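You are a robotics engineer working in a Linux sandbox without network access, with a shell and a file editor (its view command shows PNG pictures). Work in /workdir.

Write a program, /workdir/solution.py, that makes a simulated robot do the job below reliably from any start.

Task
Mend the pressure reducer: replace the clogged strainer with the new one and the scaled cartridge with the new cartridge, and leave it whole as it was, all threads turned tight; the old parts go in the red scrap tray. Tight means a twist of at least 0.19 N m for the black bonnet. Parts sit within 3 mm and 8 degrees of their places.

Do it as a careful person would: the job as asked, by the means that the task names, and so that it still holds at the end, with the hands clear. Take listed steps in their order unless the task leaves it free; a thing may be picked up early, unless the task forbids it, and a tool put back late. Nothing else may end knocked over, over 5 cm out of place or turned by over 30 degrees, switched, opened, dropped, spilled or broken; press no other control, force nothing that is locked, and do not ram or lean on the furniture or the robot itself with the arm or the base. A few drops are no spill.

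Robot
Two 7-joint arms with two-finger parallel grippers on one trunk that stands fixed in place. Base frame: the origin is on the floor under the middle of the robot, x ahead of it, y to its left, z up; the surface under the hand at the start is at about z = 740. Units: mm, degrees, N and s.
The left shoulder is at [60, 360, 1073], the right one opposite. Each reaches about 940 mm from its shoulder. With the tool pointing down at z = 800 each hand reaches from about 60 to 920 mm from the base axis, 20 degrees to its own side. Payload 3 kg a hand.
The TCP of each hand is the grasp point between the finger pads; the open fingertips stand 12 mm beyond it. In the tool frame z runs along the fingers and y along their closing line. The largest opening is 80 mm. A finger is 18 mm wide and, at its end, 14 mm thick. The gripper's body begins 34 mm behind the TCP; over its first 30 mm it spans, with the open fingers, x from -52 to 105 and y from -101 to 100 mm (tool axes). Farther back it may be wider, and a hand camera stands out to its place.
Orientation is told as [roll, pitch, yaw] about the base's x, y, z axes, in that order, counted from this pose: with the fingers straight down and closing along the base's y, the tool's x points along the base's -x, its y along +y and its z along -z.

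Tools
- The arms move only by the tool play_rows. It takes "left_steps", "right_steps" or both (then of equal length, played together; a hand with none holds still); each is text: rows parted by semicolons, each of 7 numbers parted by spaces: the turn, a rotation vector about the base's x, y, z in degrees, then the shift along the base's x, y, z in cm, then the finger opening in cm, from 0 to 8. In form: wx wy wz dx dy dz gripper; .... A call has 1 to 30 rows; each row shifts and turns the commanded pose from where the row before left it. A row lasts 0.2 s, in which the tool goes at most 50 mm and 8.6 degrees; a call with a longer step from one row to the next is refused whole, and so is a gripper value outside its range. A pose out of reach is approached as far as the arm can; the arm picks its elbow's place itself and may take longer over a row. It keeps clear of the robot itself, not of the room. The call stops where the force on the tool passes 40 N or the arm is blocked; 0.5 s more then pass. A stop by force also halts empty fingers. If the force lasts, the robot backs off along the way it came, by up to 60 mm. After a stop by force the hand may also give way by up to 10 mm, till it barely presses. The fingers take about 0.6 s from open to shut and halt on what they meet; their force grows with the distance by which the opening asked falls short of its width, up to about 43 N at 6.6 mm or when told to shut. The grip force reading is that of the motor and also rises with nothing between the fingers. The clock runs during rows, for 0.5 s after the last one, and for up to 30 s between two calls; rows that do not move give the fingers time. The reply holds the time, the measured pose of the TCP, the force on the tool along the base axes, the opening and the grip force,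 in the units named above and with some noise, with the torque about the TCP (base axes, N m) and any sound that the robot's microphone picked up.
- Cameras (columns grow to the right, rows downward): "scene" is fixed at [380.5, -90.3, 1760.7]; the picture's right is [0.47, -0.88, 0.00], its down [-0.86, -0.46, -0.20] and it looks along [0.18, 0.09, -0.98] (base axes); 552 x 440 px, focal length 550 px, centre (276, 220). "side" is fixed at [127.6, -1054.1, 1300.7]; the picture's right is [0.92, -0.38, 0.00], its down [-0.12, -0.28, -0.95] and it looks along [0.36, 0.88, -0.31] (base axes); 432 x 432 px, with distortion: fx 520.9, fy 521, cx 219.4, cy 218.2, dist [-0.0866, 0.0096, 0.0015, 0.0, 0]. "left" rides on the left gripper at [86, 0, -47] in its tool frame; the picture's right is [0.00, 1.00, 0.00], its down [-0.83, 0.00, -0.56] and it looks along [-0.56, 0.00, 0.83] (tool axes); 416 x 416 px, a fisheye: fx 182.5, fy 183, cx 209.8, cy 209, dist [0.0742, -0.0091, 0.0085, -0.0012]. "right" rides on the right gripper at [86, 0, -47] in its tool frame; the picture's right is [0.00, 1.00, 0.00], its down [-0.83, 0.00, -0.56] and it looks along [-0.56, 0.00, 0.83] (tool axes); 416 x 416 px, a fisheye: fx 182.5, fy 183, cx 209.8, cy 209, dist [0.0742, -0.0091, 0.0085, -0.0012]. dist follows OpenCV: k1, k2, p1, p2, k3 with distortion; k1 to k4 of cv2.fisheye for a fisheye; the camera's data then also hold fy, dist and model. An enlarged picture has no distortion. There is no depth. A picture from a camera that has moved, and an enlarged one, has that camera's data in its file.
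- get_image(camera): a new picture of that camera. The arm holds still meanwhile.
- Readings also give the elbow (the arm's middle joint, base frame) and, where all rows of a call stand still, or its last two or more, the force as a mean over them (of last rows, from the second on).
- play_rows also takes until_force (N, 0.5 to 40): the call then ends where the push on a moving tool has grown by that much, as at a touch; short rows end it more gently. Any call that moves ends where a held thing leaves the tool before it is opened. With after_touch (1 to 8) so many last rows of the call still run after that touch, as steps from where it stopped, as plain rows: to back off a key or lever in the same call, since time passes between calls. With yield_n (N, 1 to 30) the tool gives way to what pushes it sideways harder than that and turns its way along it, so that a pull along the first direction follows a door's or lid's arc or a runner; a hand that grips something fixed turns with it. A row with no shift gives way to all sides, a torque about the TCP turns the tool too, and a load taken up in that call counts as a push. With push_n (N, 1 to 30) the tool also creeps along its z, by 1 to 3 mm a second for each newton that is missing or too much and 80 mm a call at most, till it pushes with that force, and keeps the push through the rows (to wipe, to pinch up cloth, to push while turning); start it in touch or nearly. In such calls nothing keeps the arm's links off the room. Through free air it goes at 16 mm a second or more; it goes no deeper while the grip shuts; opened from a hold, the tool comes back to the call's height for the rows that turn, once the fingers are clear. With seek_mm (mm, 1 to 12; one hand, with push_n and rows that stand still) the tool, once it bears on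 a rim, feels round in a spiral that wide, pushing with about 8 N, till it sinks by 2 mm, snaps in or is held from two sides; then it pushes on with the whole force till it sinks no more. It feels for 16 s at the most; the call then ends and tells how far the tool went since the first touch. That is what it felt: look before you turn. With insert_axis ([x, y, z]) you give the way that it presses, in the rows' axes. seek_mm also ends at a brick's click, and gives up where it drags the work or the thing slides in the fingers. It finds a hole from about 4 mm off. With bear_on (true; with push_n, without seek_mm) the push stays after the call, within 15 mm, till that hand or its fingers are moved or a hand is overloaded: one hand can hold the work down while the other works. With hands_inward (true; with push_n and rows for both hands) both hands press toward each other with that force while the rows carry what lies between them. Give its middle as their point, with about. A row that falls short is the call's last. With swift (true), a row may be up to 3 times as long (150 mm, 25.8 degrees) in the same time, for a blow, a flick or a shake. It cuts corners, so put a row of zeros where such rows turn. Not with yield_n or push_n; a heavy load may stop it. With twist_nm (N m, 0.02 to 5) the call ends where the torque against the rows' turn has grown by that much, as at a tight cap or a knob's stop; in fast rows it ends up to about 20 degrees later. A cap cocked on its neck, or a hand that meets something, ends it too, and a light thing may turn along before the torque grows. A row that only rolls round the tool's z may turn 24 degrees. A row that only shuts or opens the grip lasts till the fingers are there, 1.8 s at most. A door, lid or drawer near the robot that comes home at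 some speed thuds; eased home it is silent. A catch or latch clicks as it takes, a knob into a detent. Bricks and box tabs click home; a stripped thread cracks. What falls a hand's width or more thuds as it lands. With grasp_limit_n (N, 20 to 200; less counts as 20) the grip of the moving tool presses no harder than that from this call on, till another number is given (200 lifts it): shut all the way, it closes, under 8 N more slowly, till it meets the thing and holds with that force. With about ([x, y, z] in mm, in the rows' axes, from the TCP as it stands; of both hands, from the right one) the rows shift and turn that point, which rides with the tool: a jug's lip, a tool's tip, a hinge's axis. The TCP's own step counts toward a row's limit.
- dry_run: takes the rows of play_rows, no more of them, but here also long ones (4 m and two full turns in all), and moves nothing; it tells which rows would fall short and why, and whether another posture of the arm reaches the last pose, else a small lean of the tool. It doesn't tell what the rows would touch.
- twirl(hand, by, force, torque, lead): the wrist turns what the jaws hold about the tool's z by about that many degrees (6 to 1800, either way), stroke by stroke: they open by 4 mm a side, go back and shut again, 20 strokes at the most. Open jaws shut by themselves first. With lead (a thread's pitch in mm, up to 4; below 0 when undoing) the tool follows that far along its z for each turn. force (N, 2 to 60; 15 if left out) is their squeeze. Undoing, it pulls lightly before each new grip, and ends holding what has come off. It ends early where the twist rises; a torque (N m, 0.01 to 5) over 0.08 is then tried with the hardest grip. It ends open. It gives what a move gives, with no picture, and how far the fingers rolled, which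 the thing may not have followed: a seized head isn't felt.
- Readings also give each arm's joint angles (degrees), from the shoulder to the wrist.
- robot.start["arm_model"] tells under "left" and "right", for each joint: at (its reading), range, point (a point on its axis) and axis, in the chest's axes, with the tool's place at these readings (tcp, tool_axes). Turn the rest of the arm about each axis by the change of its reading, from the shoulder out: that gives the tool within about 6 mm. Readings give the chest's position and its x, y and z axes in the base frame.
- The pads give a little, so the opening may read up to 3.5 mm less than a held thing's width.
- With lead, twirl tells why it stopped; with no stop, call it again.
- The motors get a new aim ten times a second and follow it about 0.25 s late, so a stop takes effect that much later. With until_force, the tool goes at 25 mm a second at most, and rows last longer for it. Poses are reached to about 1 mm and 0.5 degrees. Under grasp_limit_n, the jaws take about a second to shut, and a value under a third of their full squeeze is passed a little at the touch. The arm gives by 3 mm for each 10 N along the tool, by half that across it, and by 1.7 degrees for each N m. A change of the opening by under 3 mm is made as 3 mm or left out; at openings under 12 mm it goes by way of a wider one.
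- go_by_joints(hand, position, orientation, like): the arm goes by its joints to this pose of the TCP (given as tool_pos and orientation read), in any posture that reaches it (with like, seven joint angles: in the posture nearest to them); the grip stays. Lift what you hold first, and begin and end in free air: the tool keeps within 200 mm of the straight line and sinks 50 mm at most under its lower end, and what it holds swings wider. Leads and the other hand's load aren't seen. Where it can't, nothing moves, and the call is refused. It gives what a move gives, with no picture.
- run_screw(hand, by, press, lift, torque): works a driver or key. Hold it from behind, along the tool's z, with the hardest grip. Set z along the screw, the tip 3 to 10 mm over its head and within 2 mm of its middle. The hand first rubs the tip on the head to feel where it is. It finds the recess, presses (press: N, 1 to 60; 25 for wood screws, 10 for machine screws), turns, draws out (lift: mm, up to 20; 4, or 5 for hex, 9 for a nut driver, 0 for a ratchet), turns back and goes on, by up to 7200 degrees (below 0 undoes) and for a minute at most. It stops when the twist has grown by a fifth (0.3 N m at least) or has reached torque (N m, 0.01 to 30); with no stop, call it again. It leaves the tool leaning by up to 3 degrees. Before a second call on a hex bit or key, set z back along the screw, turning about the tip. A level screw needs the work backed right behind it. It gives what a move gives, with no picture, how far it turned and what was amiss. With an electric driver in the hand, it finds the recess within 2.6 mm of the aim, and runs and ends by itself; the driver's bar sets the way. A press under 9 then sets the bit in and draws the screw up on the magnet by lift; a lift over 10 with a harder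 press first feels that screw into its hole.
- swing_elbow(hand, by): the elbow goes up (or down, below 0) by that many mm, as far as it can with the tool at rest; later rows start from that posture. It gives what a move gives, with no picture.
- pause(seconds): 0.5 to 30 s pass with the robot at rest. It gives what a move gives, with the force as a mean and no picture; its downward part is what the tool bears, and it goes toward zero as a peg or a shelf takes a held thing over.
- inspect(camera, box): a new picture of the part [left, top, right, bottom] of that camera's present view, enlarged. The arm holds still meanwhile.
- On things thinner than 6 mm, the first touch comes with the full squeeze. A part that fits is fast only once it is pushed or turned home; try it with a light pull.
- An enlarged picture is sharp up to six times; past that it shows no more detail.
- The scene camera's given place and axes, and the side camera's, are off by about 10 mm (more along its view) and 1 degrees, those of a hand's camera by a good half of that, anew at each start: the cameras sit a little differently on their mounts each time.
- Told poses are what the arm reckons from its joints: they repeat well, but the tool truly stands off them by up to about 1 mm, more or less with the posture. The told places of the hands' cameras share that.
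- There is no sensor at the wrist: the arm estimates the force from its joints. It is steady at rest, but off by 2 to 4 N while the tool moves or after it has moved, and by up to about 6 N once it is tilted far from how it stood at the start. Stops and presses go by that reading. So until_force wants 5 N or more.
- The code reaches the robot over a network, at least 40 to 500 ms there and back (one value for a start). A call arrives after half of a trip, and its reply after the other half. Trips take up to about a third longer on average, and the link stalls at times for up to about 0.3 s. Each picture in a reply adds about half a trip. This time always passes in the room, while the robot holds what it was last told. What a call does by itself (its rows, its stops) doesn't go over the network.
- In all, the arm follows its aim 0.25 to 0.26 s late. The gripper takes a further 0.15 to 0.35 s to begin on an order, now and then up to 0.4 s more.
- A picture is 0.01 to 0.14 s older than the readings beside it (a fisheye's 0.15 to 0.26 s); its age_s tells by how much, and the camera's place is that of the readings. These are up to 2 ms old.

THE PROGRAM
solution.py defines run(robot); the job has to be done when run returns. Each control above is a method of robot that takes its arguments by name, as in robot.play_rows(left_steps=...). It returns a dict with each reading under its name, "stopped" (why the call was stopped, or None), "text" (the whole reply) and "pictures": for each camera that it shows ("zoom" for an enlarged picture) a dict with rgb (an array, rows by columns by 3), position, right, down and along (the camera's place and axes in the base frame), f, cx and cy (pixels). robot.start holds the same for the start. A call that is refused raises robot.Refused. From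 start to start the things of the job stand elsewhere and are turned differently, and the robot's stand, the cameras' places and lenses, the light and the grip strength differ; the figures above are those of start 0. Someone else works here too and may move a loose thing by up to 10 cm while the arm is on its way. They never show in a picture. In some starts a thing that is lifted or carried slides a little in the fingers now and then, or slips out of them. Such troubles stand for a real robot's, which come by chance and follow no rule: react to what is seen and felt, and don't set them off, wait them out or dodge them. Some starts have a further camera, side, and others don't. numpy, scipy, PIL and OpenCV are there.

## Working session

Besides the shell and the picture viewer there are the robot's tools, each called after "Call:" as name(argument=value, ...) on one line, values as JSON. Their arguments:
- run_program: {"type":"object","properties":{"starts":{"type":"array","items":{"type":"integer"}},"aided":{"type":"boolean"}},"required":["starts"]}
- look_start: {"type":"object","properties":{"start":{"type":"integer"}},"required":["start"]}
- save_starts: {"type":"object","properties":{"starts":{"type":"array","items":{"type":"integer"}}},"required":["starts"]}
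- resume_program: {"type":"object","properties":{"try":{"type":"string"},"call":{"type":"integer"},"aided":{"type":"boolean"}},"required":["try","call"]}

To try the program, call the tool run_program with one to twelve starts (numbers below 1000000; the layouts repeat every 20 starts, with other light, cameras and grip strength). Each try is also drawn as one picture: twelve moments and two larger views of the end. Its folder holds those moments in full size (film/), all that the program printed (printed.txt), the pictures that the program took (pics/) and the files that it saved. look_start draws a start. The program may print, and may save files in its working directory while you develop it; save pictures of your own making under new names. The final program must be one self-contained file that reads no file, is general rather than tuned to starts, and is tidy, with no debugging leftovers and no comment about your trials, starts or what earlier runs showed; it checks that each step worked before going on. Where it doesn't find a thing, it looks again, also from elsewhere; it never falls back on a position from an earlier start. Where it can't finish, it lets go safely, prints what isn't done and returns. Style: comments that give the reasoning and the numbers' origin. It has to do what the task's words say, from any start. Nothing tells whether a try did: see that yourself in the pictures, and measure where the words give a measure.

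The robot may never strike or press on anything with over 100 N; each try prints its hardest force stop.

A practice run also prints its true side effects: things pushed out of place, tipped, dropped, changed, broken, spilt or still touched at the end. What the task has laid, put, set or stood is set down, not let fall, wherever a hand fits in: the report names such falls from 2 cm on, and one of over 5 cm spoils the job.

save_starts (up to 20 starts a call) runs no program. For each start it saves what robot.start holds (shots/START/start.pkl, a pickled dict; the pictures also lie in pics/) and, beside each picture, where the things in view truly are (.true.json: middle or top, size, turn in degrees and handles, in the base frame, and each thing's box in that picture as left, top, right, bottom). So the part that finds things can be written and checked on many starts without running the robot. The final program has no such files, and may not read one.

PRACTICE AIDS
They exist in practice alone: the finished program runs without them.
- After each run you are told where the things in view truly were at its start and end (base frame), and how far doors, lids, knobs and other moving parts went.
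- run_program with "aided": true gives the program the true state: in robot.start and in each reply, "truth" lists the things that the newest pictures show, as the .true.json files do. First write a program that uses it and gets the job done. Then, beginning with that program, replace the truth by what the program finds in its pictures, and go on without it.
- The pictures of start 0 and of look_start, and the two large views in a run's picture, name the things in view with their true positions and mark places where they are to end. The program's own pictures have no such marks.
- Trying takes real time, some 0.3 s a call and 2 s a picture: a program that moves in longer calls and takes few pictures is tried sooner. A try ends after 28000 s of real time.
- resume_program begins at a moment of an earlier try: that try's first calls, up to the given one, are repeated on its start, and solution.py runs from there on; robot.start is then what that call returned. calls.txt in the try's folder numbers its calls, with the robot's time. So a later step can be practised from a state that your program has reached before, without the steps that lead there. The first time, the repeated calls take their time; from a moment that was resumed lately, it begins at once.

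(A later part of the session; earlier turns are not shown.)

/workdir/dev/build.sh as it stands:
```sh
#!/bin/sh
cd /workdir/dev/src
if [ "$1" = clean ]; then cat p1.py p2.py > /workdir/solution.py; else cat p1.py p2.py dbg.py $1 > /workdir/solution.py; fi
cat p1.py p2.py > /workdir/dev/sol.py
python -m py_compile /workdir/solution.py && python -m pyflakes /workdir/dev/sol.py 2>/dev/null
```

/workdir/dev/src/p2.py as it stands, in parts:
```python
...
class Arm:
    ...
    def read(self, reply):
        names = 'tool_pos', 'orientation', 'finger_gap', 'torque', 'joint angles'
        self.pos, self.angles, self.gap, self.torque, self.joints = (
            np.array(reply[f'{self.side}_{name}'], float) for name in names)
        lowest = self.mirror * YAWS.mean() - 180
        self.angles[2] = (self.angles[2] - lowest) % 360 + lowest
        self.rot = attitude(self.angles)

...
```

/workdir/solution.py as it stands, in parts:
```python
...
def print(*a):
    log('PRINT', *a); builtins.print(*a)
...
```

Call:
run_program(starts=[118,119,115,116,100,108,117,110,107,111], aided=true)

```text
start 118: the program ran to its end; ended at 800 s after 524 calls; force stops 0; side effects: none; picture: runs/030_start118/film.png
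truly, at the start (base frame, mm): new strainer middle [431.0, -142.0, 759.0], turned 62.0 degrees; new cartridge middle [391.0, 61.0, 769.0], turned 160.0 degrees; black bonnet middle [485.0, 15.0, 857.0], turned -90.0 degrees; scrap top [471.0, 188.0, 744.0], turned -78.0 degrees; long cut tube middle [590.0, 310.0, 754.0], turned 0.0 degrees; long cut tube middle [542.0, 310.0, 754.0], turned 0.0 degrees; long cut tube middle [638.0, 310.0, 754.0], turned 0.0 degrees; red scrap tray middle [471.0, 188.0, 754.0], turned -78.0 degrees; red-handled ball valve middle [454.0, 399.0, 765.0], turned -84.0 degrees; bright copper tee middle [397.0, 336.0, 749.0], turned 175.0 degrees; blue soldering case middle [695.0, -470.0, 759.0], turned -90.0 degrees; pressure reducer leaflet middle [864.0, 27.0, 873.0], turned -76.0 degrees
truly, at the end (base frame, mm): new strainer middle [486.0, 15.0, 803.0], turned 62.0 degrees; new cartridge middle [485.0, 15.0, 818.0], turned 160.0 degrees; black bonnet middle [485.0, 15.0, 857.0], turned 94.0 degrees; clogged strainer middle [449.0, 182.0, 763.0], turned -165.0 degrees; scaled cartridge middle [496.0, 193.0, 773.0], turned -91.0 degrees; scrap top [471.0, 188.0, 744.0], turned -78.0 degrees; red scrap tray middle [471.0, 188.0, 754.0], turned -78.0 degrees; long cut tube middle [542.0, 310.0, 754.0], turned 0.0 degrees; bright copper tee middle [397.0, 336.0, 749.0], turned 175.0 degrees; long cut tube middle [590.0, 310.0, 754.0], turned 0.0 degrees; red-handled ball valve middle [454.0, 399.0, 765.0], turned -84.0 degrees; long cut tube middle [638.0, 310.0, 754.0], turned 0.0 degrees; bright end cap middle [402.0, 445.0, 747.0], turned 90.0 degrees; bright end cap middle [394.0, 500.0, 747.0], turned 90.0 degrees; bright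 end cap middle [400.0, 555.0, 747.0], turned 90.0 degrees; bright copper elbow middle [468.0, 506.0, 749.0], turned 155.0 degrees
Trouble: stopped in row 4 (right hand): the held thing left the tool
Trouble: the spring plate may have been moved
Done.

start 119: the program ran to its end; ended at 682 s after 424 calls; force stops 0; side effects: none; picture: runs/030_start119/film.png
truly, at the start (base frame, mm): new strainer middle [572.0, -194.0, 759.0], turned 148.0 degrees; new cartridge middle [401.0, -122.0, 769.0], turned 122.0 degrees; black bonnet middle [485.0, -85.0, 857.0], turned -90.0 degrees; scrap top [479.0, 94.0, 744.0], turned -87.0 degrees; red scrap tray middle [479.0, 94.0, 754.0], turned -87.0 degrees; long cut tube middle [542.0, 210.0, 754.0], turned 0.0 degrees; long cut tube middle [590.0, 210.0, 754.0], turned 0.0 degrees; long cut tube middle [638.0, 210.0, 754.0], turned 0.0 degrees; red-handled ball valve middle [454.0, 299.0, 765.0], turned -84.0 degrees; bright copper tee middle [397.0, 236.0, 749.0], turned 175.0 degrees; bright end cap middle [402.0, 345.0, 747.0], turned 90.0 degrees; pressure reducer leaflet middle [792.0, -103.0, 873.0], turned -86.0 degrees
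truly, at the end (base frame, mm): new strainer middle [485.0, -85.0, 803.0], turned 148.0 degrees; new cartridge middle [485.0, -84.0, 818.0], turned 122.0 degrees; black bonnet middle [485.0, -85.0, 857.0], turned 93.0 degrees; clogged strainer middle [455.0, 92.0, 763.0], turned -106.0 degrees; scaled cartridge middle [502.0, 97.0, 773.0], turned -90.0 degrees; scrap top [479.0, 94.0, 744.0], turned -87.0 degrees; red scrap tray middle [479.0, 94.0, 754.0], turned -87.0 degrees; long cut tube middle [542.0, 210.0, 754.0], turned 0.0 degrees; bright copper tee middle [397.0, 236.0, 749.0], turned 175.0 degrees; long cut tube middle [590.0, 210.0, 754.0], turned 0.0 degrees; red-handled ball valve middle [454.0, 299.0, 765.0], turned -84.0 degrees; long cut tube middle [638.0, 210.0, 754.0], turned 0.0 degrees; blue-handled ball valve middle [434.0, 512.0, 765.0], turned -98.0 degrees; bright end cap middle [402.0, 345.0, 747.0], turned 90.0 degrees; medium cut tube middle [508.0, 572.0, 778.0], turned 90.0 degrees; bright end cap middle [400.0, 455.0, 747.0], turned 90.0 degrees
Done.

start 115: the program ran to its end; ended at 736 s after 482 calls; force stops 0; side effects: none; picture: runs/030_start115/film.png
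truly, at the start (base frame, mm): new strainer middle [602.0, -153.0, 759.0], turned 46.0 degrees; new cartridge middle [686.0, 37.0, 769.0], turned -31.0 degrees; black bonnet middle [535.0, 15.0, 857.0], turned -90.0 degrees; scrap top [479.0, 193.0, 744.0], turned -57.0 degrees; long cut tube middle [640.0, 310.0, 754.0], turned 0.0 degrees; long cut tube middle [688.0, 310.0, 754.0], turned 0.0 degrees; long cut tube middle [592.0, 310.0, 754.0], turned 0.0 degrees; red-handled ball valve middle [504.0, 399.0, 765.0], turned -84.0 degrees; red scrap tray middle [479.0, 193.0, 754.0], turned -57.0 degrees; bright copper tee middle [447.0, 336.0, 749.0], turned 175.0 degrees
truly, at the end (base frame, mm): new strainer middle [535.0, 15.0, 803.0], turned 47.0 degrees; new cartridge middle [536.0, 15.0, 818.0], turned -24.0 degrees; black bonnet middle [535.0, 15.0, 857.0], turned 94.0 degrees; clogged strainer middle [459.0, 179.0, 763.0], turned -104.0 degrees; scaled cartridge middle [499.0, 206.0, 773.0], turned -89.0 degrees; scrap top [479.0, 193.0, 744.0], turned -57.0 degrees; red scrap tray middle [479.0, 193.0, 754.0], turned -57.0 degrees; bright copper tee middle [447.0, 336.0, 749.0], turned 175.0 degrees; long cut tube middle [592.0, 310.0, 754.0], turned 0.0 degrees; red-handled ball valve middle [504.0, 399.0, 765.0], turned -84.0 degrees; long cut tube middle [640.0, 310.0, 754.0], turned 0.0 degrees; long cut tube middle [688.0, 310.0, 754.0], turned 0.0 degrees; bright end cap middle [452.0, 445.0, 747.0], turned 90.0 degrees; bright end cap middle [444.0, 500.0, 747.0], turned 90.0 degrees; bright end cap middle [450.0, 555.0, 747.0], turned 90.0 degrees; blue-handled ball valve middle [484.0, 612.0, 765.0], turned -98.0 degrees
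Trouble: stopped in row 4 (right hand): the held thing left the tool
Done.

start 116: the program ran to its end; ended at 816 s after 448 calls; force stops 0; side effects: none; picture: runs/030_start116/film.png
truly, at the start (base frame, mm): new strainer middle [455.0, -261.0, 759.0], turned 88.0 degrees; new cartridge middle [636.0, -231.0, 769.0], turned -148.0 degrees; black bonnet middle [535.0, -135.0, 857.0], turned -90.0 degrees; scrap top [487.0, 54.0, 744.0], turned -62.0 degrees; red scrap tray middle [487.0, 54.0, 754.0], turned -62.0 degrees; long cut tube middle [592.0, 160.0, 754.0], turned 0.0 degrees; long cut tube middle [640.0, 160.0, 754.0], turned 0.0 degrees; long cut tube middle [688.0, 160.0, 754.0], turned 0.0 degrees; bright copper tee middle [447.0, 186.0, 749.0], turned 175.0 degrees; red-handled ball valve middle [504.0, 249.0, 765.0], turned -84.0 degrees; pressure reducer leaflet middle [836.0, -93.0, 873.0], turned -88.0 degrees
truly, at the end (base frame, mm): new strainer middle [535.0, -134.0, 803.0], turned 88.0 degrees; new cartridge middle [536.0, -134.0, 818.0], turned -142.0 degrees; black bonnet middle [535.0, -135.0, 857.0], turned 49.0 degrees; clogged strainer middle [469.0, 41.0, 763.0], turned -74.0 degrees; scaled cartridge middle [509.0, 64.0, 773.0], turned -90.0 degrees; scrap top [488.0, 54.0, 744.0], turned -62.0 degrees; red scrap tray middle [488.0, 54.0, 754.0], turned -62.0 degrees; bright copper tee middle [447.0, 186.0, 749.0], turned 175.0 degrees; long cut tube middle [592.0, 160.0, 754.0], turned 0.0 degrees; red-handled ball valve middle [504.0, 249.0, 765.0], turned -84.0 degrees; long cut tube middle [640.0, 160.0, 754.0], turned 0.0 degrees; long cut tube middle [688.0, 160.0, 754.0], turned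 0.0 degrees; bright end cap middle [452.0, 295.0, 747.0], turned 90.0 degrees; blue-handled ball valve middle [484.0, 462.0, 765.0], turned -98.0 degrees; medium cut tube middle [558.0, 522.0, 778.0], turned 90.0 degrees; bright copper tee middle [457.0, 534.0, 749.0], turned -172.0 degrees
Trouble: stopped in row 8 (right hand): the held thing left the tool
Done.

start 100: the program ran to its end; ended at 741 s after 476 calls; force stops 0; side effects: none; picture: runs/030_start100/film.png
truly, at the start (base frame, mm): new strainer middle [639.0, -149.0, 759.0], turned -178.0 degrees; new cartridge middle [613.0, 1.0, 769.0], turned 73.0 degrees; black bonnet middle [535.0, -35.0, 857.0], turned -90.0 degrees; scrap top [481.0, 180.0, 744.0], turned -75.0 degrees; long cut tube middle [640.0, 260.0, 754.0], turned 0.0 degrees; long cut tube middle [592.0, 260.0, 754.0], turned 0.0 degrees; long cut tube middle [688.0, 260.0, 754.0], turned 0.0 degrees; red-handled ball valve middle [504.0, 349.0, 765.0], turned -84.0 degrees; bright copper tee middle [447.0, 286.0, 749.0], turned 175.0 degrees; red scrap tray middle [481.0, 180.0, 754.0], turned -75.0 degrees; bright copper elbow middle [517.0, 456.0, 749.0], turned 155.0 degrees; bright end cap middle [452.0, 395.0, 747.0], turned 90.0 degrees; riser leaflet middle [899.0, 450.0, 873.0], turned -90.0 degrees; bright end cap middle [444.0, 450.0, 747.0], turned 90.0 degrees
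truly, at the end (base frame, mm): new strainer middle [535.0, -35.0, 803.0], turned -178.0 degrees; new cartridge middle [535.0, -35.0, 818.0], turned 73.0 degrees; black bonnet middle [535.0, -35.0, 857.0], turned 92.0 degrees; clogged strainer middle [457.0, 174.0, 763.0], turned -90.0 degrees; scaled cartridge middle [503.0, 188.0, 773.0], turned -90.0 degrees; scrap top [481.0, 180.0, 744.0], turned -75.0 degrees; red scrap tray middle [481.0, 180.0, 754.0], turned -75.0 degrees; bright copper tee middle [447.0, 286.0, 749.0], turned 175.0 degrees; long cut tube middle [592.0, 260.0, 754.0], turned 0.0 degrees; red-handled ball valve middle [504.0, 349.0, 765.0], turned -84.0 degrees; long cut tube middle [640.0, 260.0, 754.0], turned 0.0 degrees; bright end cap middle [452.0, 395.0, 747.0], turned 90.0 degrees; long cut tube middle [688.0, 260.0, 754.0], turned 0.0 degrees; bright end cap middle [444.0, 450.0, 747.0], turned 90.0 degrees; blue-handled ball valve middle [484.0, 562.0, 765.0], turned -98.0 degrees; bright end cap middle [450.0, 505.0, 747.0], turned 90.0 degrees
Done.

start 108: the program ran to its end; ended at 757 s after 446 calls; force stops 0; side effects: none; picture: runs/030_start108/film.png
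truly, at the start (base frame, mm): new strainer middle [425.0, -87.0, 759.0], turned -178.0 degrees; new cartridge middle [549.0, -234.0, 769.0], turned 153.0 degrees; black bonnet middle [535.0, -85.0, 857.0], turned -90.0 degrees; scrap top [491.0, 93.0, 744.0], turned -86.0 degrees; long cut tube middle [592.0, 210.0, 754.0], turned 0.0 degrees
truly, at the end (base frame, mm): new strainer middle [535.0, -86.0, 803.0], turned -177.0 degrees; new cartridge middle [536.0, -86.0, 818.0], turned 153.0 degrees; black bonnet middle [535.0, -85.0, 857.0], turned -71.0 degrees; clogged strainer middle [517.0, 94.0, 763.0], turned -89.0 degrees; scaled cartridge middle [467.0, 91.0, 773.0], turned -91.0 degrees; scrap top [491.0, 93.0, 744.0], turned -86.0 degrees; red scrap tray middle [491.0, 93.0, 754.0], turned -86.0 degrees; long cut tube middle [592.0, 210.0, 754.0], turned 0.0 degrees; bright copper tee middle [447.0, 236.0, 749.0], turned 175.0 degrees; long cut tube middle [640.0, 210.0, 754.0], turned 0.0 degrees; red-handled ball valve middle [504.0, 299.0, 765.0], turned -84.0 degrees; long cut tube middle [688.0, 210.0, 754.0], turned 0.0 degrees; bright end cap middle [452.0, 345.0, 747.0], turned 90.0 degrees; blue-handled ball valve middle [484.0, 512.0, 765.0], turned -98.0 degrees; pressure reducer leaflet middle [809.0, -82.0, 873.0], turned -107.0 degrees; bright end cap middle [450.0, 455.0, 747.0], turned 90.0 degrees
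Trouble: the spring may have been moved
Done.

start 117: the program ran to its end; ended at 1007 s after 627 calls; force stops 0; side effects: none; picture: runs/030_start117/film.png
truly, at the start (base frame, mm): new strainer middle [472.0, 4.0, 759.0], turned 91.0 degrees; new cartridge middle [718.0, -144.0, 769.0], turned -159.0 degrees; black bonnet middle [535.0, -35.0, 857.0], turned -90.0 degrees; scrap top [475.0, 161.0, 744.0], turned -97.0 degrees; long cut tube middle [592.0, 260.0, 754.0], turned 0.0 degrees; red-handled ball valve middle [504.0, 349.0, 765.0], turned -84.0 degrees; red scrap tray middle [475.0, 161.0, 754.0], turned -97.0 degrees; bright copper tee middle [447.0, 286.0, 749.0], turned 175.0 degrees; long cut tube middle [640.0, 260.0, 754.0], turned 0.0 degrees
truly, at the end (base frame, mm): new strainer middle [535.0, -34.0, 803.0], turned 91.0 degrees; new cartridge middle [535.0, -34.0, 818.0], turned -151.0 degrees; black bonnet middle [535.0, -35.0, 857.0], turned 93.0 degrees; clogged strainer middle [500.0, 157.0, 763.0], turned -60.0 degrees; scaled cartridge middle [452.0, 164.0, 773.0], turned -90.0 degrees; scrap top [475.0, 161.0, 744.0], turned -97.0 degrees; red scrap tray middle [475.0, 161.0, 754.0], turned -97.0 degrees; long cut tube middle [592.0, 260.0, 754.0], turned 0.0 degrees; bright copper tee middle [447.0, 286.0, 749.0], turned 175.0 degrees; long cut tube middle [640.0, 260.0, 754.0], turned 0.0 degrees; red-handled ball valve middle [504.0, 349.0, 765.0], turned -84.0 degrees; long cut tube middle [688.0, 260.0, 754.0], turned 0.0 degrees; bright end cap middle [452.0, 395.0, 747.0], turned 90.0 degrees; blue-handled ball valve middle [484.0, 562.0, 765.0], turned -98.0 degrees; bright end cap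 middle [444.0, 450.0, 747.0], turned 90.0 degrees; bright end cap middle [450.0, 505.0, 747.0], turned 90.0 degrees
Trouble: stopped in row 9 (right hand): the held thing left the tool
Trouble: it is not where it was
Trouble: stopped in row 4 (right hand): the held thing left the tool
Trouble: it is not where it was
Trouble: it needs another grasp
Done.

start 110: the program ran to its end; ended at 882 s after 548 calls; force stops 0; side effects: none; picture: runs/030_start110/film.png
truly, at the start (base frame, mm): new strainer middle [660.0, -15.0, 759.0], turned 33.0 degrees; new cartridge middle [672.0, 65.0, 769.0], turned -63.0 degrees; black bonnet middle [535.0, 15.0, 857.0], turned -90.0 degrees; scrap top [469.0, 217.0, 744.0], turned -86.0 degrees; red scrap tray middle [469.0, 217.0, 754.0], turned -86.0 degrees; bright copper tee middle [447.0, 336.0, 749.0], turned 175.0 degrees; red-handled ball valve middle [504.0, 399.0, 765.0], turned -84.0 degrees
truly, at the end (base frame, mm): new strainer middle [536.0, 15.0, 803.0], turned 33.0 degrees; new cartridge middle [536.0, 16.0, 818.0], turned -108.0 degrees; yellow slip ring middle [536.0, 16.0, 833.0], turned -41.0 degrees; red valve spring middle [536.0, 16.0, 852.0], turned -106.0 degrees; brass spring plate middle [536.0, 16.0, 876.0], turned 75.0 degrees; black bonnet middle [535.0, 15.0, 857.0], turned -142.0 degrees; clogged strainer middle [494.0, 218.0, 763.0], turned -90.0 degrees; scaled cartridge middle [446.0, 218.0, 773.0], turned -91.0 degrees; scrap top [469.0, 217.0, 744.0], turned -86.0 degrees; red scrap tray middle [469.0, 217.0, 754.0], turned -86.0 degrees; long cut tube middle [592.0, 310.0, 754.0], turned 0.0 degrees; bright copper tee middle [447.0, 336.0, 749.0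], turned 175.0 degrees; red-handled ball valve middle [504.0, 399.0, 765.0], turned -84.0 degrees; long cut tube middle [640.0, 310.0, 754.0], turned 0.0 degrees; long cut tube middle [688.0, 310.0, 754.0], turned 0.0 degrees; bright end cap middle [452.0, 445.0, 747.0], turned 90.0 degrees
Trouble: stopped in row 5 (right hand): the held thing left the tool
Trouble: the new cartridge may have been moved
Trouble: stopped in row 5 (right hand): the held thing left the tool
Trouble: stopped in row 14 (right hand): the held thing left the tool
Done.

start 107: the program ran to its end; ended at 851 s after 424 calls; force stops 0; side effects: none; picture: runs/030_start107/film.png
truly, at the start (base frame, mm): new strainer middle [438.0, -47.0, 759.0], turned -24.0 degrees; new cartridge middle [447.0, -185.0, 769.0], turned 124.0 degrees; black bonnet middle [535.0, -135.0, 857.0], turned -90.0 degrees; scrap top [691.0, -121.0, 744.0], turned -10.0 degrees; long cut tube middle [592.0, 160.0, 754.0], turned 0.0 degrees; red-handled ball valve middle [504.0, 249.0, 765.0], turned -84.0 degrees; long cut tube middle [640.0, 160.0, 754.0], turned 0.0 degrees
truly, at the end (base frame, mm): new strainer middle [535.0, -134.0, 803.0], turned -24.0 degrees; new cartridge middle [535.0, -134.0, 818.0], turned 124.0 degrees; black bonnet middle [535.0, -135.0, 857.0], turned 94.0 degrees; clogged strainer middle [687.0, -146.0, 763.0], turned -75.0 degrees; scaled cartridge middle [695.0, -98.0, 773.0], turned -90.0 degrees; scrap top [691.0, -121.0, 744.0], turned -10.0 degrees; red scrap tray middle [691.0, -121.0, 754.0], turned -10.0 degrees; pressure reducer leaflet middle [911.0, -125.0, 873.0], turned -79.0 degrees; blue-handled ball valve middle [484.0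, 462.0, 765.0], turned -98.0 degrees; medium cut tube middle [558.0, 522.0, 778.0], turned 90.0 degrees; bright copper tee middle [457.0, 534.0, 749.0], turned -172.0 degrees; bright end cap middle [450.0, 405.0, 747.0], turned 90.0 degrees; long cut tube middle [688.0, 160.0, 754.0], turned 0.0 degrees; long cut tube middle [640.0, 160.0, 754.0], turned 0.0 degrees; bright end cap middle [444.0, 350.0, 747.0], turned 90.0 degrees; long cut tube middle [592.0, 160.0, 754.0], turned 0.0 degrees
Done.

start 111: the program ran to its end; ended at 772 s after 441 calls; force stops 0; side effects: none; picture: runs/030_start111/film.png
truly, at the start (base frame, mm): new strainer middle [693.0, 26.0, 759.0], turned -14.0 degrees; new cartridge middle [679.0, -174.0, 769.0], turned 154.0 degrees; black bonnet middle [535.0, -85.0, 857.0], turned -90.0 degrees; scrap top [481.0, 119.0, 744.0], turned -98.0 degrees; long cut tube middle [592.0, 210.0, 754.0], turned 0.0 degrees; red-handled ball valve middle [504.0, 299.0, 765.0], turned -84.0 degrees; long cut tube middle [640.0, 210.0, 754.0], turned 0.0 degrees; long cut tube middle [688.0, 210.0, 754.0], turned 0.0 degrees
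truly, at the end (base frame, mm): new strainer middle [535.0, -85.0, 803.0], turned -14.0 degrees; new cartridge middle [536.0, -85.0, 818.0], turned 154.0 degrees; black bonnet middle [535.0, -85.0, 857.0], turned 93.0 degrees; clogged strainer middle [506.0, 114.0, 763.0], turned -119.0 degrees; scaled cartridge middle [458.0, 122.0, 773.0], turned -90.0 degrees; scrap top [481.0, 119.0, 744.0], turned -98.0 degrees; red scrap tray middle [481.0, 119.0, 754.0], turned -98.0 degrees; long cut tube middle [592.0, 210.0, 754.0], turned 0.0 degrees; bright copper tee middle [447.0, 236.0, 749.0], turned 175.0 degrees; long cut tube middle [640.0, 210.0, 754.0], turned 0.0 degrees; red-handled ball valve middle [504.0, 299.0, 765.0], turned -84.0 degrees; long cut tube middle [688.0, 210.0, 754.0], turned 0.0 degrees; bright end cap middle [452.0, 345.0, 747.0], turned 90.0 degrees; blue-handled ball valve middle [484.0, 512.0, 765.0], turned -98.0 degrees; bright end cap middle [450.0, 455.0, 747.0], turned 90.0 degrees; bright end cap middle [444.0, 400.0, 747.0], turned 90.0 degrees
Done.
```

```bash
cd /workdir/runs; for s in 118 115 116 117 110; do echo == $s; grep -B3 -A0 "left the tool;" 030_start$s/log.txt | grep -v "^--" | cut -c1-110 | grep -v "chose\|spot"; grep "RECOVER\|PICK" 030_start$s/log.txt | awk '{printf "%s:%s %s %s, ", $1,$2,$3,$4} END{print ""}' | sed 's/ r,/,/g; s/PICK //g' | cut -c1-700; done; for d in 030_*; do echo $d $(grep "END s" $d/log.txt | cut -c12-60 | tr '\n' ' '); done
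```

```text
== 118
 435.9     fit #89 slip ring sc 0.73 foot [682.7 -77.8 738.9] tilt 0.3 shift [-0.3 -0.3 -1.3] err [-0.3  0.1 -
 442.3   fit slip ring r [682.8 -78.3 754.4] [ -0.2   0.1 -55. ] 36.0
 446.4      >> [645.7, -60.6, 871.6] [0.0, -0.1, -55.0] 0.0 [1.0, -1.0, -0.1] ['heard: thud', 'stopped in row 
121.6:BONNET, 217.7:SPRING PLATE, 246.6:SPRING, 280.6:SLIP RING, 311.4:OLD CARTRIDGE, 340.0:OLD STRAINER, 368.2:NEW STRAINER, 400.7:NEW CARTRIDGE, 428.3:SLIP RING, 446.4:RECOVER SLIP RING, 461.4:SLIP RING, 493.0:SPRING, 498.2:RECOVER NONE, 510.0:SPRING, 545.8:SPRING PLATE, 578.6:BONNET, 615.1:BONNET, 
== 115
 397.5     fit #83 new cartridge sc 0.68 foot [685.6  37.8 738.9] tilt 0.2 shift [-0.3  0.3  0.1] err [-0.5  0
 403.8   fit new cartridge r [685.4  38.2 795.4] [ -0.1  -0.1 110. ] 14.1
 405.0      >> [685.0, 38.6, 837.2] [-0.2, -0.1, 110.0] 0.0 [1.1, -1.1, 1.8] ['stopped in row 4 (right hand): 
116.7:BONNET, 213.9:SPRING PLATE, 242.4:SPRING, 276.1:SLIP RING, 305.5:OLD CARTRIDGE, 333.2:OLD STRAINER, 361.6:NEW STRAINER, 393.3:NEW CARTRIDGE, 405.0:RECOVER NEW CARTRIDGE, 422.2:NEW CARTRIDGE, 453.2:SLIP RING, 481.9:SPRING, 514.8:SPRING PLATE, 547.2:BONNET, 583.5:BONNET, 
== 116
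 601.5     fit #103 bonnet sc 0.61 foot [ 664.1 -167.5  739.7] tilt 0.3 shift [-0.2 -0.3  0. ] err [-0.1 -0.7 
 610.3   fit bonnet r [ 663.7 -167.6  812.6] [-0.1  0.  50. ] 35.3
 612.8      >> [663.5, -167.8, 896.3] [-0.2, -0.1, 49.9] 2.2 [1.5, -0.3, -0.7] ['stopped in row 8 (right hand)
134.9:BONNET, 242.9:SPRING PLATE, 275.8:SPRING, 314.4:SLIP RING, 350.9:OLD CARTRIDGE, 384.1:OLD STRAINER, 419.6:NEW STRAINER, 454.6:NEW CARTRIDGE, 487.9:SLIP RING, 520.3:SPRING, 559.8:SPRING PLATE, 595.9:BONNET, 612.8:RECOVER BONNET, 633.4:BONNET, 677.8:BONNET, 
== 117
 232.5   park spring plate r [535.6 -34.6 890.3] [ -0.2  -0.2 185. ] 12.8
 236.4      >> [583.3, -115.3, 905.7] [0.0, -0.3, 131.9] 0.0 [-0.6, 1.3, -0.8] ['heard: thud', 'stopped in row
 387.5   park spring plate r [ 658.8 -127.8  755.5] [ -0.1  15.  184. ] 23.6
 398.4      >> [658.4, -128.4, 789.5] [0.0, 15.0, -176.0] 0.0 [-1.8, 1.3, 0.3] ['stopped in row 4 (right hand)
127.0:BONNET, 223.2:SPRING PLATE, 236.4:RECOVER SPRING PLATE, 314.6:SPRING PLATE, 330.1:RECOVER NONE, 345.7:SPRING PLATE, 372.5:SPRING PLATE, 398.4:RECOVER SPRING PLATE, 450.7:SPRING PLATE, 467.3:RECOVER NONE, 477.9:SPRING PLATE, 515.5:SPRING PLATE, 522.9:RECOVER NONE, 528.7:SPRING PLATE, 560.5:SPRING PLATE, 589.3:SPRING, 621.7:SLIP RING, 651.2:OLD CARTRIDGE, 679.8:OLD STRAINER, 708.6:NEW STRAINER, 737.0:NEW CARTRIDGE, 767.3:SLIP RING, 796.7:SPRING, 827.5:SPRING PLATE, 858.0:BONNET, 894.9:BONNET, 
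== 110
 398.8     fit #77 new cartridge sc 0.67 foot [672.2  65.  740.1] tilt 0.3 shift [0.  0.1 0.3] err [ 0.3 -0.1 
 405.3   fit new cartridge r [672.9  64.5 797.5] [ 0.   0.1 20.1] 14.0
 406.8      >> [672.8, 65.0, 847.3] [0.0, 0.0, 20.1] 0.0 [1.7, -1.1, -2.4] ['stopped in row 5 (right hand): th
 518.2     fit #100 slip ring sc 0.73 foot [ 712.3 -129.3  740.3] tilt 0.1 shift [-0.2  0.1 -0.2] err [ 0.3 -0
 524.0   fit slip ring r [ 712.5 -129.4  754. ] [ 0.1 -0.1 20.2] 36.1
 525.5      >> [712.1, -128.9, 807.4] [0.1, -0.2, 20.1] 0.0 [0.0, 0.0, -2.0] ['stopped in row 5 (right hand): 
 646.9     fit #124 bonnet sc 0.62 foot [631.7 -96.7 740.2] tilt 0.1 shift [-0.2 -0.5  0.1] err [ 0.6 -0.8  0.
 654.0   fit bonnet r [631.8 -96.3 813.5] [  0.   0. -10.] 36.1
 657.5      >> [631.1, -96.2, 969.2] [0.1, -0.1, -10.0] 13.6 [-0.5, -1.5, -0.4] ['heard: thud', 'stopped in ro
108.8:BONNET, 208.5:SPRING PLATE, 239.6:SPRING, 272.9:SLIP RING, 303.9:OLD CARTRIDGE, 333.9:OLD STRAINER, 363.4:NEW STRAINER, 394.6:NEW CARTRIDGE, 406.8:RECOVER NEW CARTRIDGE, 422.3:NEW CARTRIDGE, 429.4:RECOVER NONE, 449.2:NEW CARTRIDGE, 474.7:NEW CARTRIDGE, 511.7:SLIP RING, 525.5:RECOVER SLIP RING, 541.8:SLIP RING, 575.4:SPRING, 608.9:SPRING PLATE, 642.2:BONNET, 657.5:RECOVER BONNET, 681.9:BONNET, 722.2:BONNET, 759.2:BONNET, 
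030_start100 spring [536.0, -34.0, 852.0] 0 spring plate [536.0, -35.0, 876.0] 0 slip ring [536.0, -35.0, 833.0] 0
030_start107 spring [536.0, -134.0, 852.0] 0 spring plate [535.0, -134.0, 876.0] 0 slip ring [535.0, -134.0, 833.0] 0
030_start108 spring [536.0, -85.0, 852.0] 0 spring plate [536.0, -85.0, 876.0] 0 slip ring [535.0, -86.0, 833.0] 0
030_start110 spring [536.0, 16.0, 852.0] 0 spring plate [536.0, 16.0, 876.0] 0 slip ring [536.0, 16.0, 833.0] 0
030_start111 spring [536.0, -85.0, 852.0] 0 spring plate [536.0, -84.0, 876.0] 0 slip ring [536.0, -85.0, 833.0] 0
030_start115 spring [536.0, 16.0, 852.0] 0 spring plate [536.0, 16.0, 876.0] 0 slip ring [536.0, 15.0, 833.0] 0
030_start116 spring [536.0, -134.0, 852.0] 0 spring plate [537.0, -134.0, 876.0] 0 slip ring [536.0, -135.0, 833.0] 0
030_start117 spring [536.0, -33.0, 852.0] 0 spring plate [535.0, -33.0, 876.0] 0 slip ring [536.0, -33.0, 833.0] 0
030_start118 spring [485.0, 15.0, 852.0] 0 spring plate [485.0, 16.0, 876.0] 0 slip ring [485.0, 16.0, 833.0] 0
030_start119 spring [485.0, -84.0, 852.0] 0 spring plate [485.0, -84.0, 876.0] 0 slip ring [485.0, -84.0, 833.0] 0
```

```bash
cd /workdir/runs; sed -n '/ 236.4 RECOVER/,/ 589.3 PICK/p' 030_start117/log.txt | grep -v "idn.* sc 0.[0-2]\|idn.*sc 0.3[0-4]\|confirm\|RECOVER\|FIND\|found\|recheck\|lower\|release" | cut -c1-165 | sed 's/spring plate/plate/; s/  */ /g'
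```

```text
 241.7 idn #48 plate sc 0.41 foot [640.6 -44.2 744.8] tilt 38.0 hd -53 shift [-2.1 4.8 2.2] err [-13.4 80.3 2.4] 117
 282.6 idn #56 plate sc 0.3 foot [ 658.9 -137. 753.4] tilt 93.8 hd 86 shift [1. 4.4 1.4] err [1.7 4. 1.6] 117
 296.7 idn #59 plate sc 0.3 foot [ 658.5 -137. 754.2] tilt 92.1 hd 87 shift [-0.6 -0. 1.1] err [1.1 4. 2.8] 117
 307.1 idn #61 plate sc 0.55 foot [ 668. -129.9 755.9] tilt 117.6 hd 179 shift [-1.4 -3.8 -1.8] err [ 0.3 0.2 -0.2] 117
 314.6 idn #62 spring sc 0.61 foot [535.5 -34.2 870.7] tilt 179.2 hd -128 shift [ 0.6 0. -1.5] err [ 0.4 0.6 -1.3] 0
 314.6 PICK SPRING PLATE r [534.7 -34.8 951.9] [-0.3 -0.1 -0.1] 20.0
 314.6 chose [631.6 -98.3 812.8] [0 0 5] cost 0.19 clear 20
 314.6 chose [ 718.3 -143.6 796.4] [0 0 5] cost 0.15 clear 20
 314.6 chose [ 658.9 -129.8 756.1] [ 0. 15. 179.5] cost 39.15 clear 20
 314.6 PLAN bonnet
 330.1 fit #64 bonnet sc 0.23 foot [638.6 -98.9 740.2] tilt 0.7 shift [ 7.6 -0.5 0.4] err [-4.9 -0.6 0.2] 0
 330.1 PRINT Trouble: it is not where it was
 336.1 idn #66 bonnet sc 0.52 foot [643.9 -97.4 740.1] tilt 0.3 shift [12.1 0.8 0.3] err [-0.4 0.6 0.1] 0
 345.7 idn #68 bonnet sc 0.53 foot [643.3 -97.9 739.8] tilt 0.2 shift [-0.5 -0.5 -0.3] err [-0.9 0.1 -0.2] 0
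 345.7 PICK SPRING PLATE r [643.6 -97.1 891.2] [-0.1 0.2 0.2] 79.8
 345.7 chose [643.1 -97.9 812.8] [0 0 5] cost 0.2 clear 20
 345.7 chose [ 718.3 -143.6 796.4] [0 0 5] cost 0.15 clear 20
 345.7 chose [ 658.9 -129.8 756.1] [ 0. 15. 179.5] cost 39.15 clear 20
 345.7 PLAN bonnet
 350.6 fit #70 bonnet sc 0.49 foot [643.6 -97.2 740.2] tilt 0.2 shift [0.3 0.7 0.4] err [-0.5 0.8 0.2] 0
 357.6 park bonnet r [643.5 -97. 813.2] [0.4 0. 4.9] 35.2
 357.6 chose [630.5 78.2 813.2] [0. 0. 5.] cost 0.05 clear 20
 357.6 spot [ 96. 112. 0.] [0. 0. 5.] cpu 0.33
 364.7 fit #72 bonnet sc 0.53 foot [630.3 77.9 752. ] tilt 0.5 shift [-0.1 0.4 -0.4] err [0. 0.3 0. ] 1
 368.4 fit #73 bonnet sc 0.51 foot [631.9 77.9 740.1] tilt 0.4 shift [0.1 0.3 0.1] err [-0.4 0.1 0.1] 0
 368.4 short by -0.11
 372.5 fit #74 bonnet sc 0.55 foot [631.5 77.7 739.9] tilt 0.2 shift [-0.6 -0.2 -0.2] err [-0.7 0.7 -0.1] 0
 372.5 PICK SPRING PLATE r [631.3 77.6 866.8] [ 0. -0.1 5.4] 61.2
 372.5 chose [ 658.9 -129.8 756.1] [ 0. 15. 179.5] cost 39.05 clear 20
 381.7 fit #76 plate sc 0.5 foot [ 667.4 -127.4 755.4] tilt 116.4 hd -176 shift [-0.7 1.8 -0.3] err [-0.5 -0.1 -0.5] 116
 387.5 park plate r [ 658.8 -127.8 755.5] [ -0.1 15. 184. ] 23.6
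 387.5 chose [ 592.2 -193.1 756.2] [ 0. -23.4 170. ] cost 1.98 clear 20
 387.5 spot [ 64. -160. 0.] [ 0. -23.4 170. ] cpu 9.23
 398.4 >> [658.4, -128.4, 789.5] [0.0, 15.0, -176.0] 0.0 [-1.8, 1.3, 0.3] ['stopped in row 4 (right hand): the held thing left the tool; the commanded pose is n
 398.4 PRINT Trouble: stopped in row 4 (right hand): the held thing left the tool
 403.8 idn #79 plate sc 0.46 foot [ 741.7 -161.2 746.8] tilt 62.6 hd 149 shift [-1.4 6.2 -1.2] err [ 30.3 -14.2 0.9] 117
 439.0 idn #85 plate sc 0.51 foot [ 693.6 -138.2 756.6] tilt 116.2 hd -18 shift [ 4.3 1.1 -1.3] err [0. 0.7 0.7] 117
 444.2 idn #86 plate sc 0.53 foot [ 692.9 -138.3 757.4] tilt 115.9 hd -18 shift [-0.7 -0.2 0.9] err [-0.7 0.6 1.6] 117
 450.7 idn #87 spring sc 0.6 foot [535.2 -34.1 830.8] tilt 1.0 shift [0.1 0.2 0. ] err [ 0.4 0.7 -1.2] 0
 450.7 PICK SPRING PLATE r [535.3 -34.1 951.4] [-0.1 0.1 0. ] 20.0
 450.7 chose [ 718.3 -143.6 796.4] [0 0 5] cost 0.15 clear 20
 450.7 chose [ 701.3 -141.1 756.4] [ 0. 15. -18.4] cost 32.32 clear 20
 450.7 PLAN new cartridge
 467.3 fit #89 new cartridge sc 0.3 foot [ 727.9 -147.3 740.5] tilt 3.0 shift [ 8.1 -3.5 1. ] err [-1.6 0.9 0.9] 0
 467.3 PRINT Trouble: it is not where it was
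 473.2 idn #91 new cartridge sc 0.64 foot [ 727.6 -147.2 739.3] tilt 0.1 shift [-3.1 -0.7 -0.9] err [-0.4 0.8 -0.2] 0
 477.9 idn #92 new cartridge sc 0.63 foot [ 727.4 -147.2 739.6] tilt 0.1 shift [-0.1 -0.1 0.3] err [-0.5 0.7 0.1] 0
 477.9 PICK SPRING PLATE r [ 727.9 -147.4 869.6] [0. 0. 0.] 70.0
 477.9 chose [ 699.8 -140.6 756.4] [ 0. -15. -18.4] cost 41.32 clear 0
 485.2 fit #94 plate sc 0.65 foot [ 692.1 -137.6 756.6] tilt 114.5 hd -18 shift [-0.6 0.7 -0.6] err [-1.4 1.3 1. ] 117
 491.0 park plate r [ 698.8 -140.2 755.5] [ 0.1 -15.1 -18.2] 23.6
 491.0 chose [ 605.8 -196.1 755.9] [ 0. -23.3 -10. ] cost 0.26 clear 20
 491.0 spot [ 64. -160. 0.] [ 0. -23.3 -10. ] cpu 9.59
 508.2 fit #96 plate sc 0.66 foot [ 600.6 -195. 766. ] tilt 106.8 hd -10 shift [ 1.8 -0.6 -1.4] err [-0. 0.1 -0.2] 108
 511.6 fit #97 plate sc 0.64 foot [ 600.5 -194.6 753.7] tilt 105.5 hd -10 shift [ 1.8 -0.2 -0.4] err [ 1.9 -0.4 -0.2] 108
 511.6 short by -1.19
 515.5 fit #98 plate sc 0.49 foot [ 602.5 -189.4 753.9] tilt 110.0 hd -11 shift [ 1.8 4.9 -0.6] err [-0.3 0.6 -0.8] 116
 515.5 PICK SPRING PLATE r [ 603.8 -195.4 800.3] [ 0.1 -23.3 -10. ] 36.8
 515.5 chose [ 613.8 -191.7 756. ] [ 0. 30. -11.2] cost 30.14 clear 20
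 522.9 fit #100 plate sc 0.5 foot [ 603.4 -188.3 755.3] tilt 116.1 hd -20 shift [ 0.1 -0.3 0.3] err [-0.3 0.3 -0.5] 116
 522.9 PRINT Trouble: it needs another grasp
 528.7 PICK SPRING PLATE r [ 614.1 -191.8 831.1] [ 0. 29.8 -11.2] 56.8
 528.7 chose [ 614.7 -192.4 756. ] [ 0. 40. -20.1] cost 30.22 clear 20
 534.5 fit #102 plate sc 0.56 foot [ 603.9 -188.6 755.1] tilt 116.6 hd -21 shift [ 0.4 -0.4 -0.3] err [ 0.1 -0.1 -0.8] 116
 540.4 park plate r [ 615.8 -192.8 756.2] [ -0.2 40. -21.1] 23.6
 540.4 chose [ 603.3 -194.9 757.5] [ 0. -23.6 -10. ] cost 0.32 clear 20
 540.4 spot [ 64. -160. 0.] [ 0. -23.6 -10. ] cpu 9.16
 553.2 fit #104 plate sc 0.52 foot [ 598.4 -193.5 757. ] tilt 53.5 hd -10 shift [-0.4 0.1 -0.6] err [-0.9 -0. -0.4] 53
 556.9 fit #105 plate sc 0.49 foot [ 598.2 -194.2 745.2] tilt 53.2 hd -10 shift [-1.1 0.5 0.2] err [-1.1 0.3 -0.2] 52
 556.9 short by -0.6
 560.5 fit #106 plate sc 0.58 foot [ 598.8 -193.6 744.9] tilt 52.3 hd -10 shift [ 0.5 0.7 -0.1] err [-0.6 1. -0.4] 51
 560.5 PICK SPRING PLATE r [ 603.7 -195.1 802.1] [ -0.1 -24. -10. ] 36.8
 560.5 chose [ 610.6 -195.6 756.2] [ 0. 40. -9.7] cost 12.3 clear 20
 568.2 fit #108 plate sc 0.6 foot [ 600.3 -194.1 743.7] tilt 51.6 hd -9 shift [ 1.4 -0.5 -1.1] err [ 0.8 0.5 -1.5] 51
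 574.0 park plate r [ 613.6 -196.1 756.3] [-0.2 40.2 -9.2] 23.4
 574.0 chose [ 631.5 -115.8 758.6] [ 0. -11.4 125. ] cost 3.93 clear 20
 574.0 spot [ 96. -80. 0.] [ 0. -11.4 125. ] cpu 0.55
 581.8 fit #110 plate sc 0.55 foot [ 630.7 -115.3 752.3] tilt 0.8 shift [ 0.3 -1.3 0.4] err [-0.2 -0.3 0.3] 1
 585.5 >> [631.6, -114.9, 758.0] [-0.2, -10.9, 125.0] 23.4 [0.3, 0.3, 0.2] ['stopped in row 7 (right hand): the force on the tool changed by as much as was aske
 585.5 fit #111 plate sc 0.59 foot [ 631.3 -115.1 740.3] tilt 0.4 shift [ 0.2 -0.3 0.2] err [-0.6 -0.1 0.3] 1
 585.5 short by 0.03
 589.3 fit #112 plate sc 0.63 foot [ 631.6 -114.9 740.5] tilt 0.4 shift [0.3 0.2 0.3] err [-0.4 0. 0.5] 0
 589.3 PICK SPRING r [ 631.6 -114.6 803.4] [ -0.2 -10.9 125. ] 37.4
```

```bash
cd /workdir/dev; cp src/p1.py p1_v5.py; cp src/p2.py p2_v5.py; ./build.sh clean; awk 'length>120{print FILENAME":"FNR": "length": "$0}' src/p1.py src/p2.py; python - <<'E'
import ast,collections,re
src=open('/workdir/solution.py').read(); t=ast.parse(src)
names=collections.Counter(re.findall(r'[A-Za-z_]\w*',src))
defs=set()
for n in ast.walk(t):
    if isinstance(n,(ast.FunctionDef,ast.ClassDef)): defs.add(n.name)
    if isinstance(n,ast.Name) and isinstance(n.ctx,ast.Store): defs.add(n.id)
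    if isinstance(n,ast.Attribute) and isinstance(n.ctx,ast.Store): defs.add(n.attr)
    if isinstance(n,ast.alias): defs.add(n.asname or n.name)
print([d for d in defs if names[d]<2])
for f in ast.walk(t):
    if isinstance(f,ast.FunctionDef):
        st={n.id for n in ast.walk(f) if isinstance(n,ast.Name) and isinstance(n.ctx,ast.Store)}|{a.arg for a in f.args.args}
        ld={n.id for n in ast.walk(f) if isinstance(n,ast.Name) and isinstance(n.ctx,ast.Load)}
        if st-ld-{'_','self'}: print(f.name,st-ld-{'_','self'})
E
wc -l /workdir/solution.py
```

```text
src/p1.py:272: 124:                (12.5, 10, 'brass'), (11.5, 11, 'brass'), (7, 11, 'brass'), (7, 21, 'brass'), (6, 22, 'brass'), (0, 22, '')])
src/p1.py:274: 121:                (19.5, 51, 'brass'), (18.5, 52, 'brass'), (16.2, 52, 'brass'), (15, 50.7, ''), (15, 36, ''), (0, 36, '')])
src/p1.py:449: 122:         pull = np.concatenate([guess.centre - body.centre, np.degrees(np.cross(body.axis, guess.axis) @ body.rot[:, :2])])
src/p1.py:494: 125:                       key=lambda found: found[1] - 0.05 * np.sum(np.linalg.solve(span, found[0].centre - guess.centre) ** 2))
src/p1.py:525: 124:         rows.append(np.column_stack([colour_scores(view, solid, centres, axis), centres, np.tile(axis, (len(centres), 1))]))
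src/p2.py:36: 121:         return tuple(np.clip((points[..., k] - corner[k]) / cls.CELL + 0.5, 0, shape[k] - 1).astype(int) for k in (0, 1))
src/p2.py:73: 122:         self.pipe_heading = max(range(180), key=lambda way: np.clip(within(blue, centre, way, BASE_HALF + 3), 0, 6).sum())
src/p2.py:104: 122:         return [(spot, 0.04 * math.dist(spot, self.centre + [100, -70, 0])) for spot in self.ground[::4, ::4][inland > 45]
src/p2.py:157: 125:     for angles in itertools.product((0, -10, 10) if 45 < body.tilt < 135 else (0,), (0, -15, -28, 15, 30, 40, 45, 50), yaws):
src/p2.py:183: 125:             if best := next(ranked(grasps(name, body.carried(np.eye(3), (length - 15) * way), mirror), room, fingers), None):
src/p2.py:239: 122:         count = math.ceil(max(np.linalg.norm(pos - self.aim) / step, np.linalg.norm(angles - self.aim_angles) / swing, 1))
src/p2.py:362: 123:         shape = np.vstack([self.shape(opening) for opening in np.linspace(arm.gap, arm.opening, 4)])   # they may be moving
src/p2.py:401: 123:         return self.view(self.robot.inspect(camera=arm.side, box=[left, top, left + side, top + side])['pictures']['zoom'])
src/p2.py:503: 128:                 if fresh and score > SURE - 0.1 * (rank == 0) and region[bench.cell(body.centre)] and self.possible(name, body):
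src/p2.py:571: 126:         poses = [Pose(pos, angles, cost + 0.02 * abs(angles[2] - now) + 0.01 * abs(angles[2])) for pos, angles, cost in poses]
src/p2.py:582: 123:         poses = [Pose(spot + 22 * UP, np.array([0, 0, yaw]), cost) for spot, cost in bench.spots([arm]) for yaw in (0, 90)]
src/p2.py:655: 128:             rise = max(body.solid.rest(body.axis) - body.centre[2], floor + 0.2 - (hand_shape(0)[len(GRIPPER):] @ rot[2]).min())
src/p2.py:659: 121:         return [Pose(point + turn([0, 0, yaw]) @ offset, np.array([0, pitch, yaw]), 0) for yaw in self.arm.mirror * YAWS]
src/p2.py:668: 131:         wanted.update({name: Body(PARTS[name].solid, end) for name, end in zip(OLD, self.bench.tray_ends()) if name not in wanted})
src/p2.py:670: 126:         merits = [next(ranked(grasps(name, body), self.bench.room(bodies - {body}), hand_shape(opening_for(name))), [-100])[0]
src/p2.py:682: 121:             cost += sum(0.2 * max(0, 200 - math.dist(spot, centre)) for centre in fallen)   # a leaning hand needs 200 mm
src/p2.py:707: 124:         return self.choose(grasps(name, body, self.arm.mirror), self.room_for(body, without), hand_shape(opening_for(name)))
src/p2.py:730: 121:         movable = [(other, pose) for away, other in near if other != name and away < 200 and (pose := self.grasp(other))]
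src/p2.py:849: 122:         return self.in_valve(body) and body.tilt < 5 and body.foot[2] < self.seated('bonnet', THREAD_LENGTH + 2.5).foot[2]
['run']
1617 /workdir/solution.py
```

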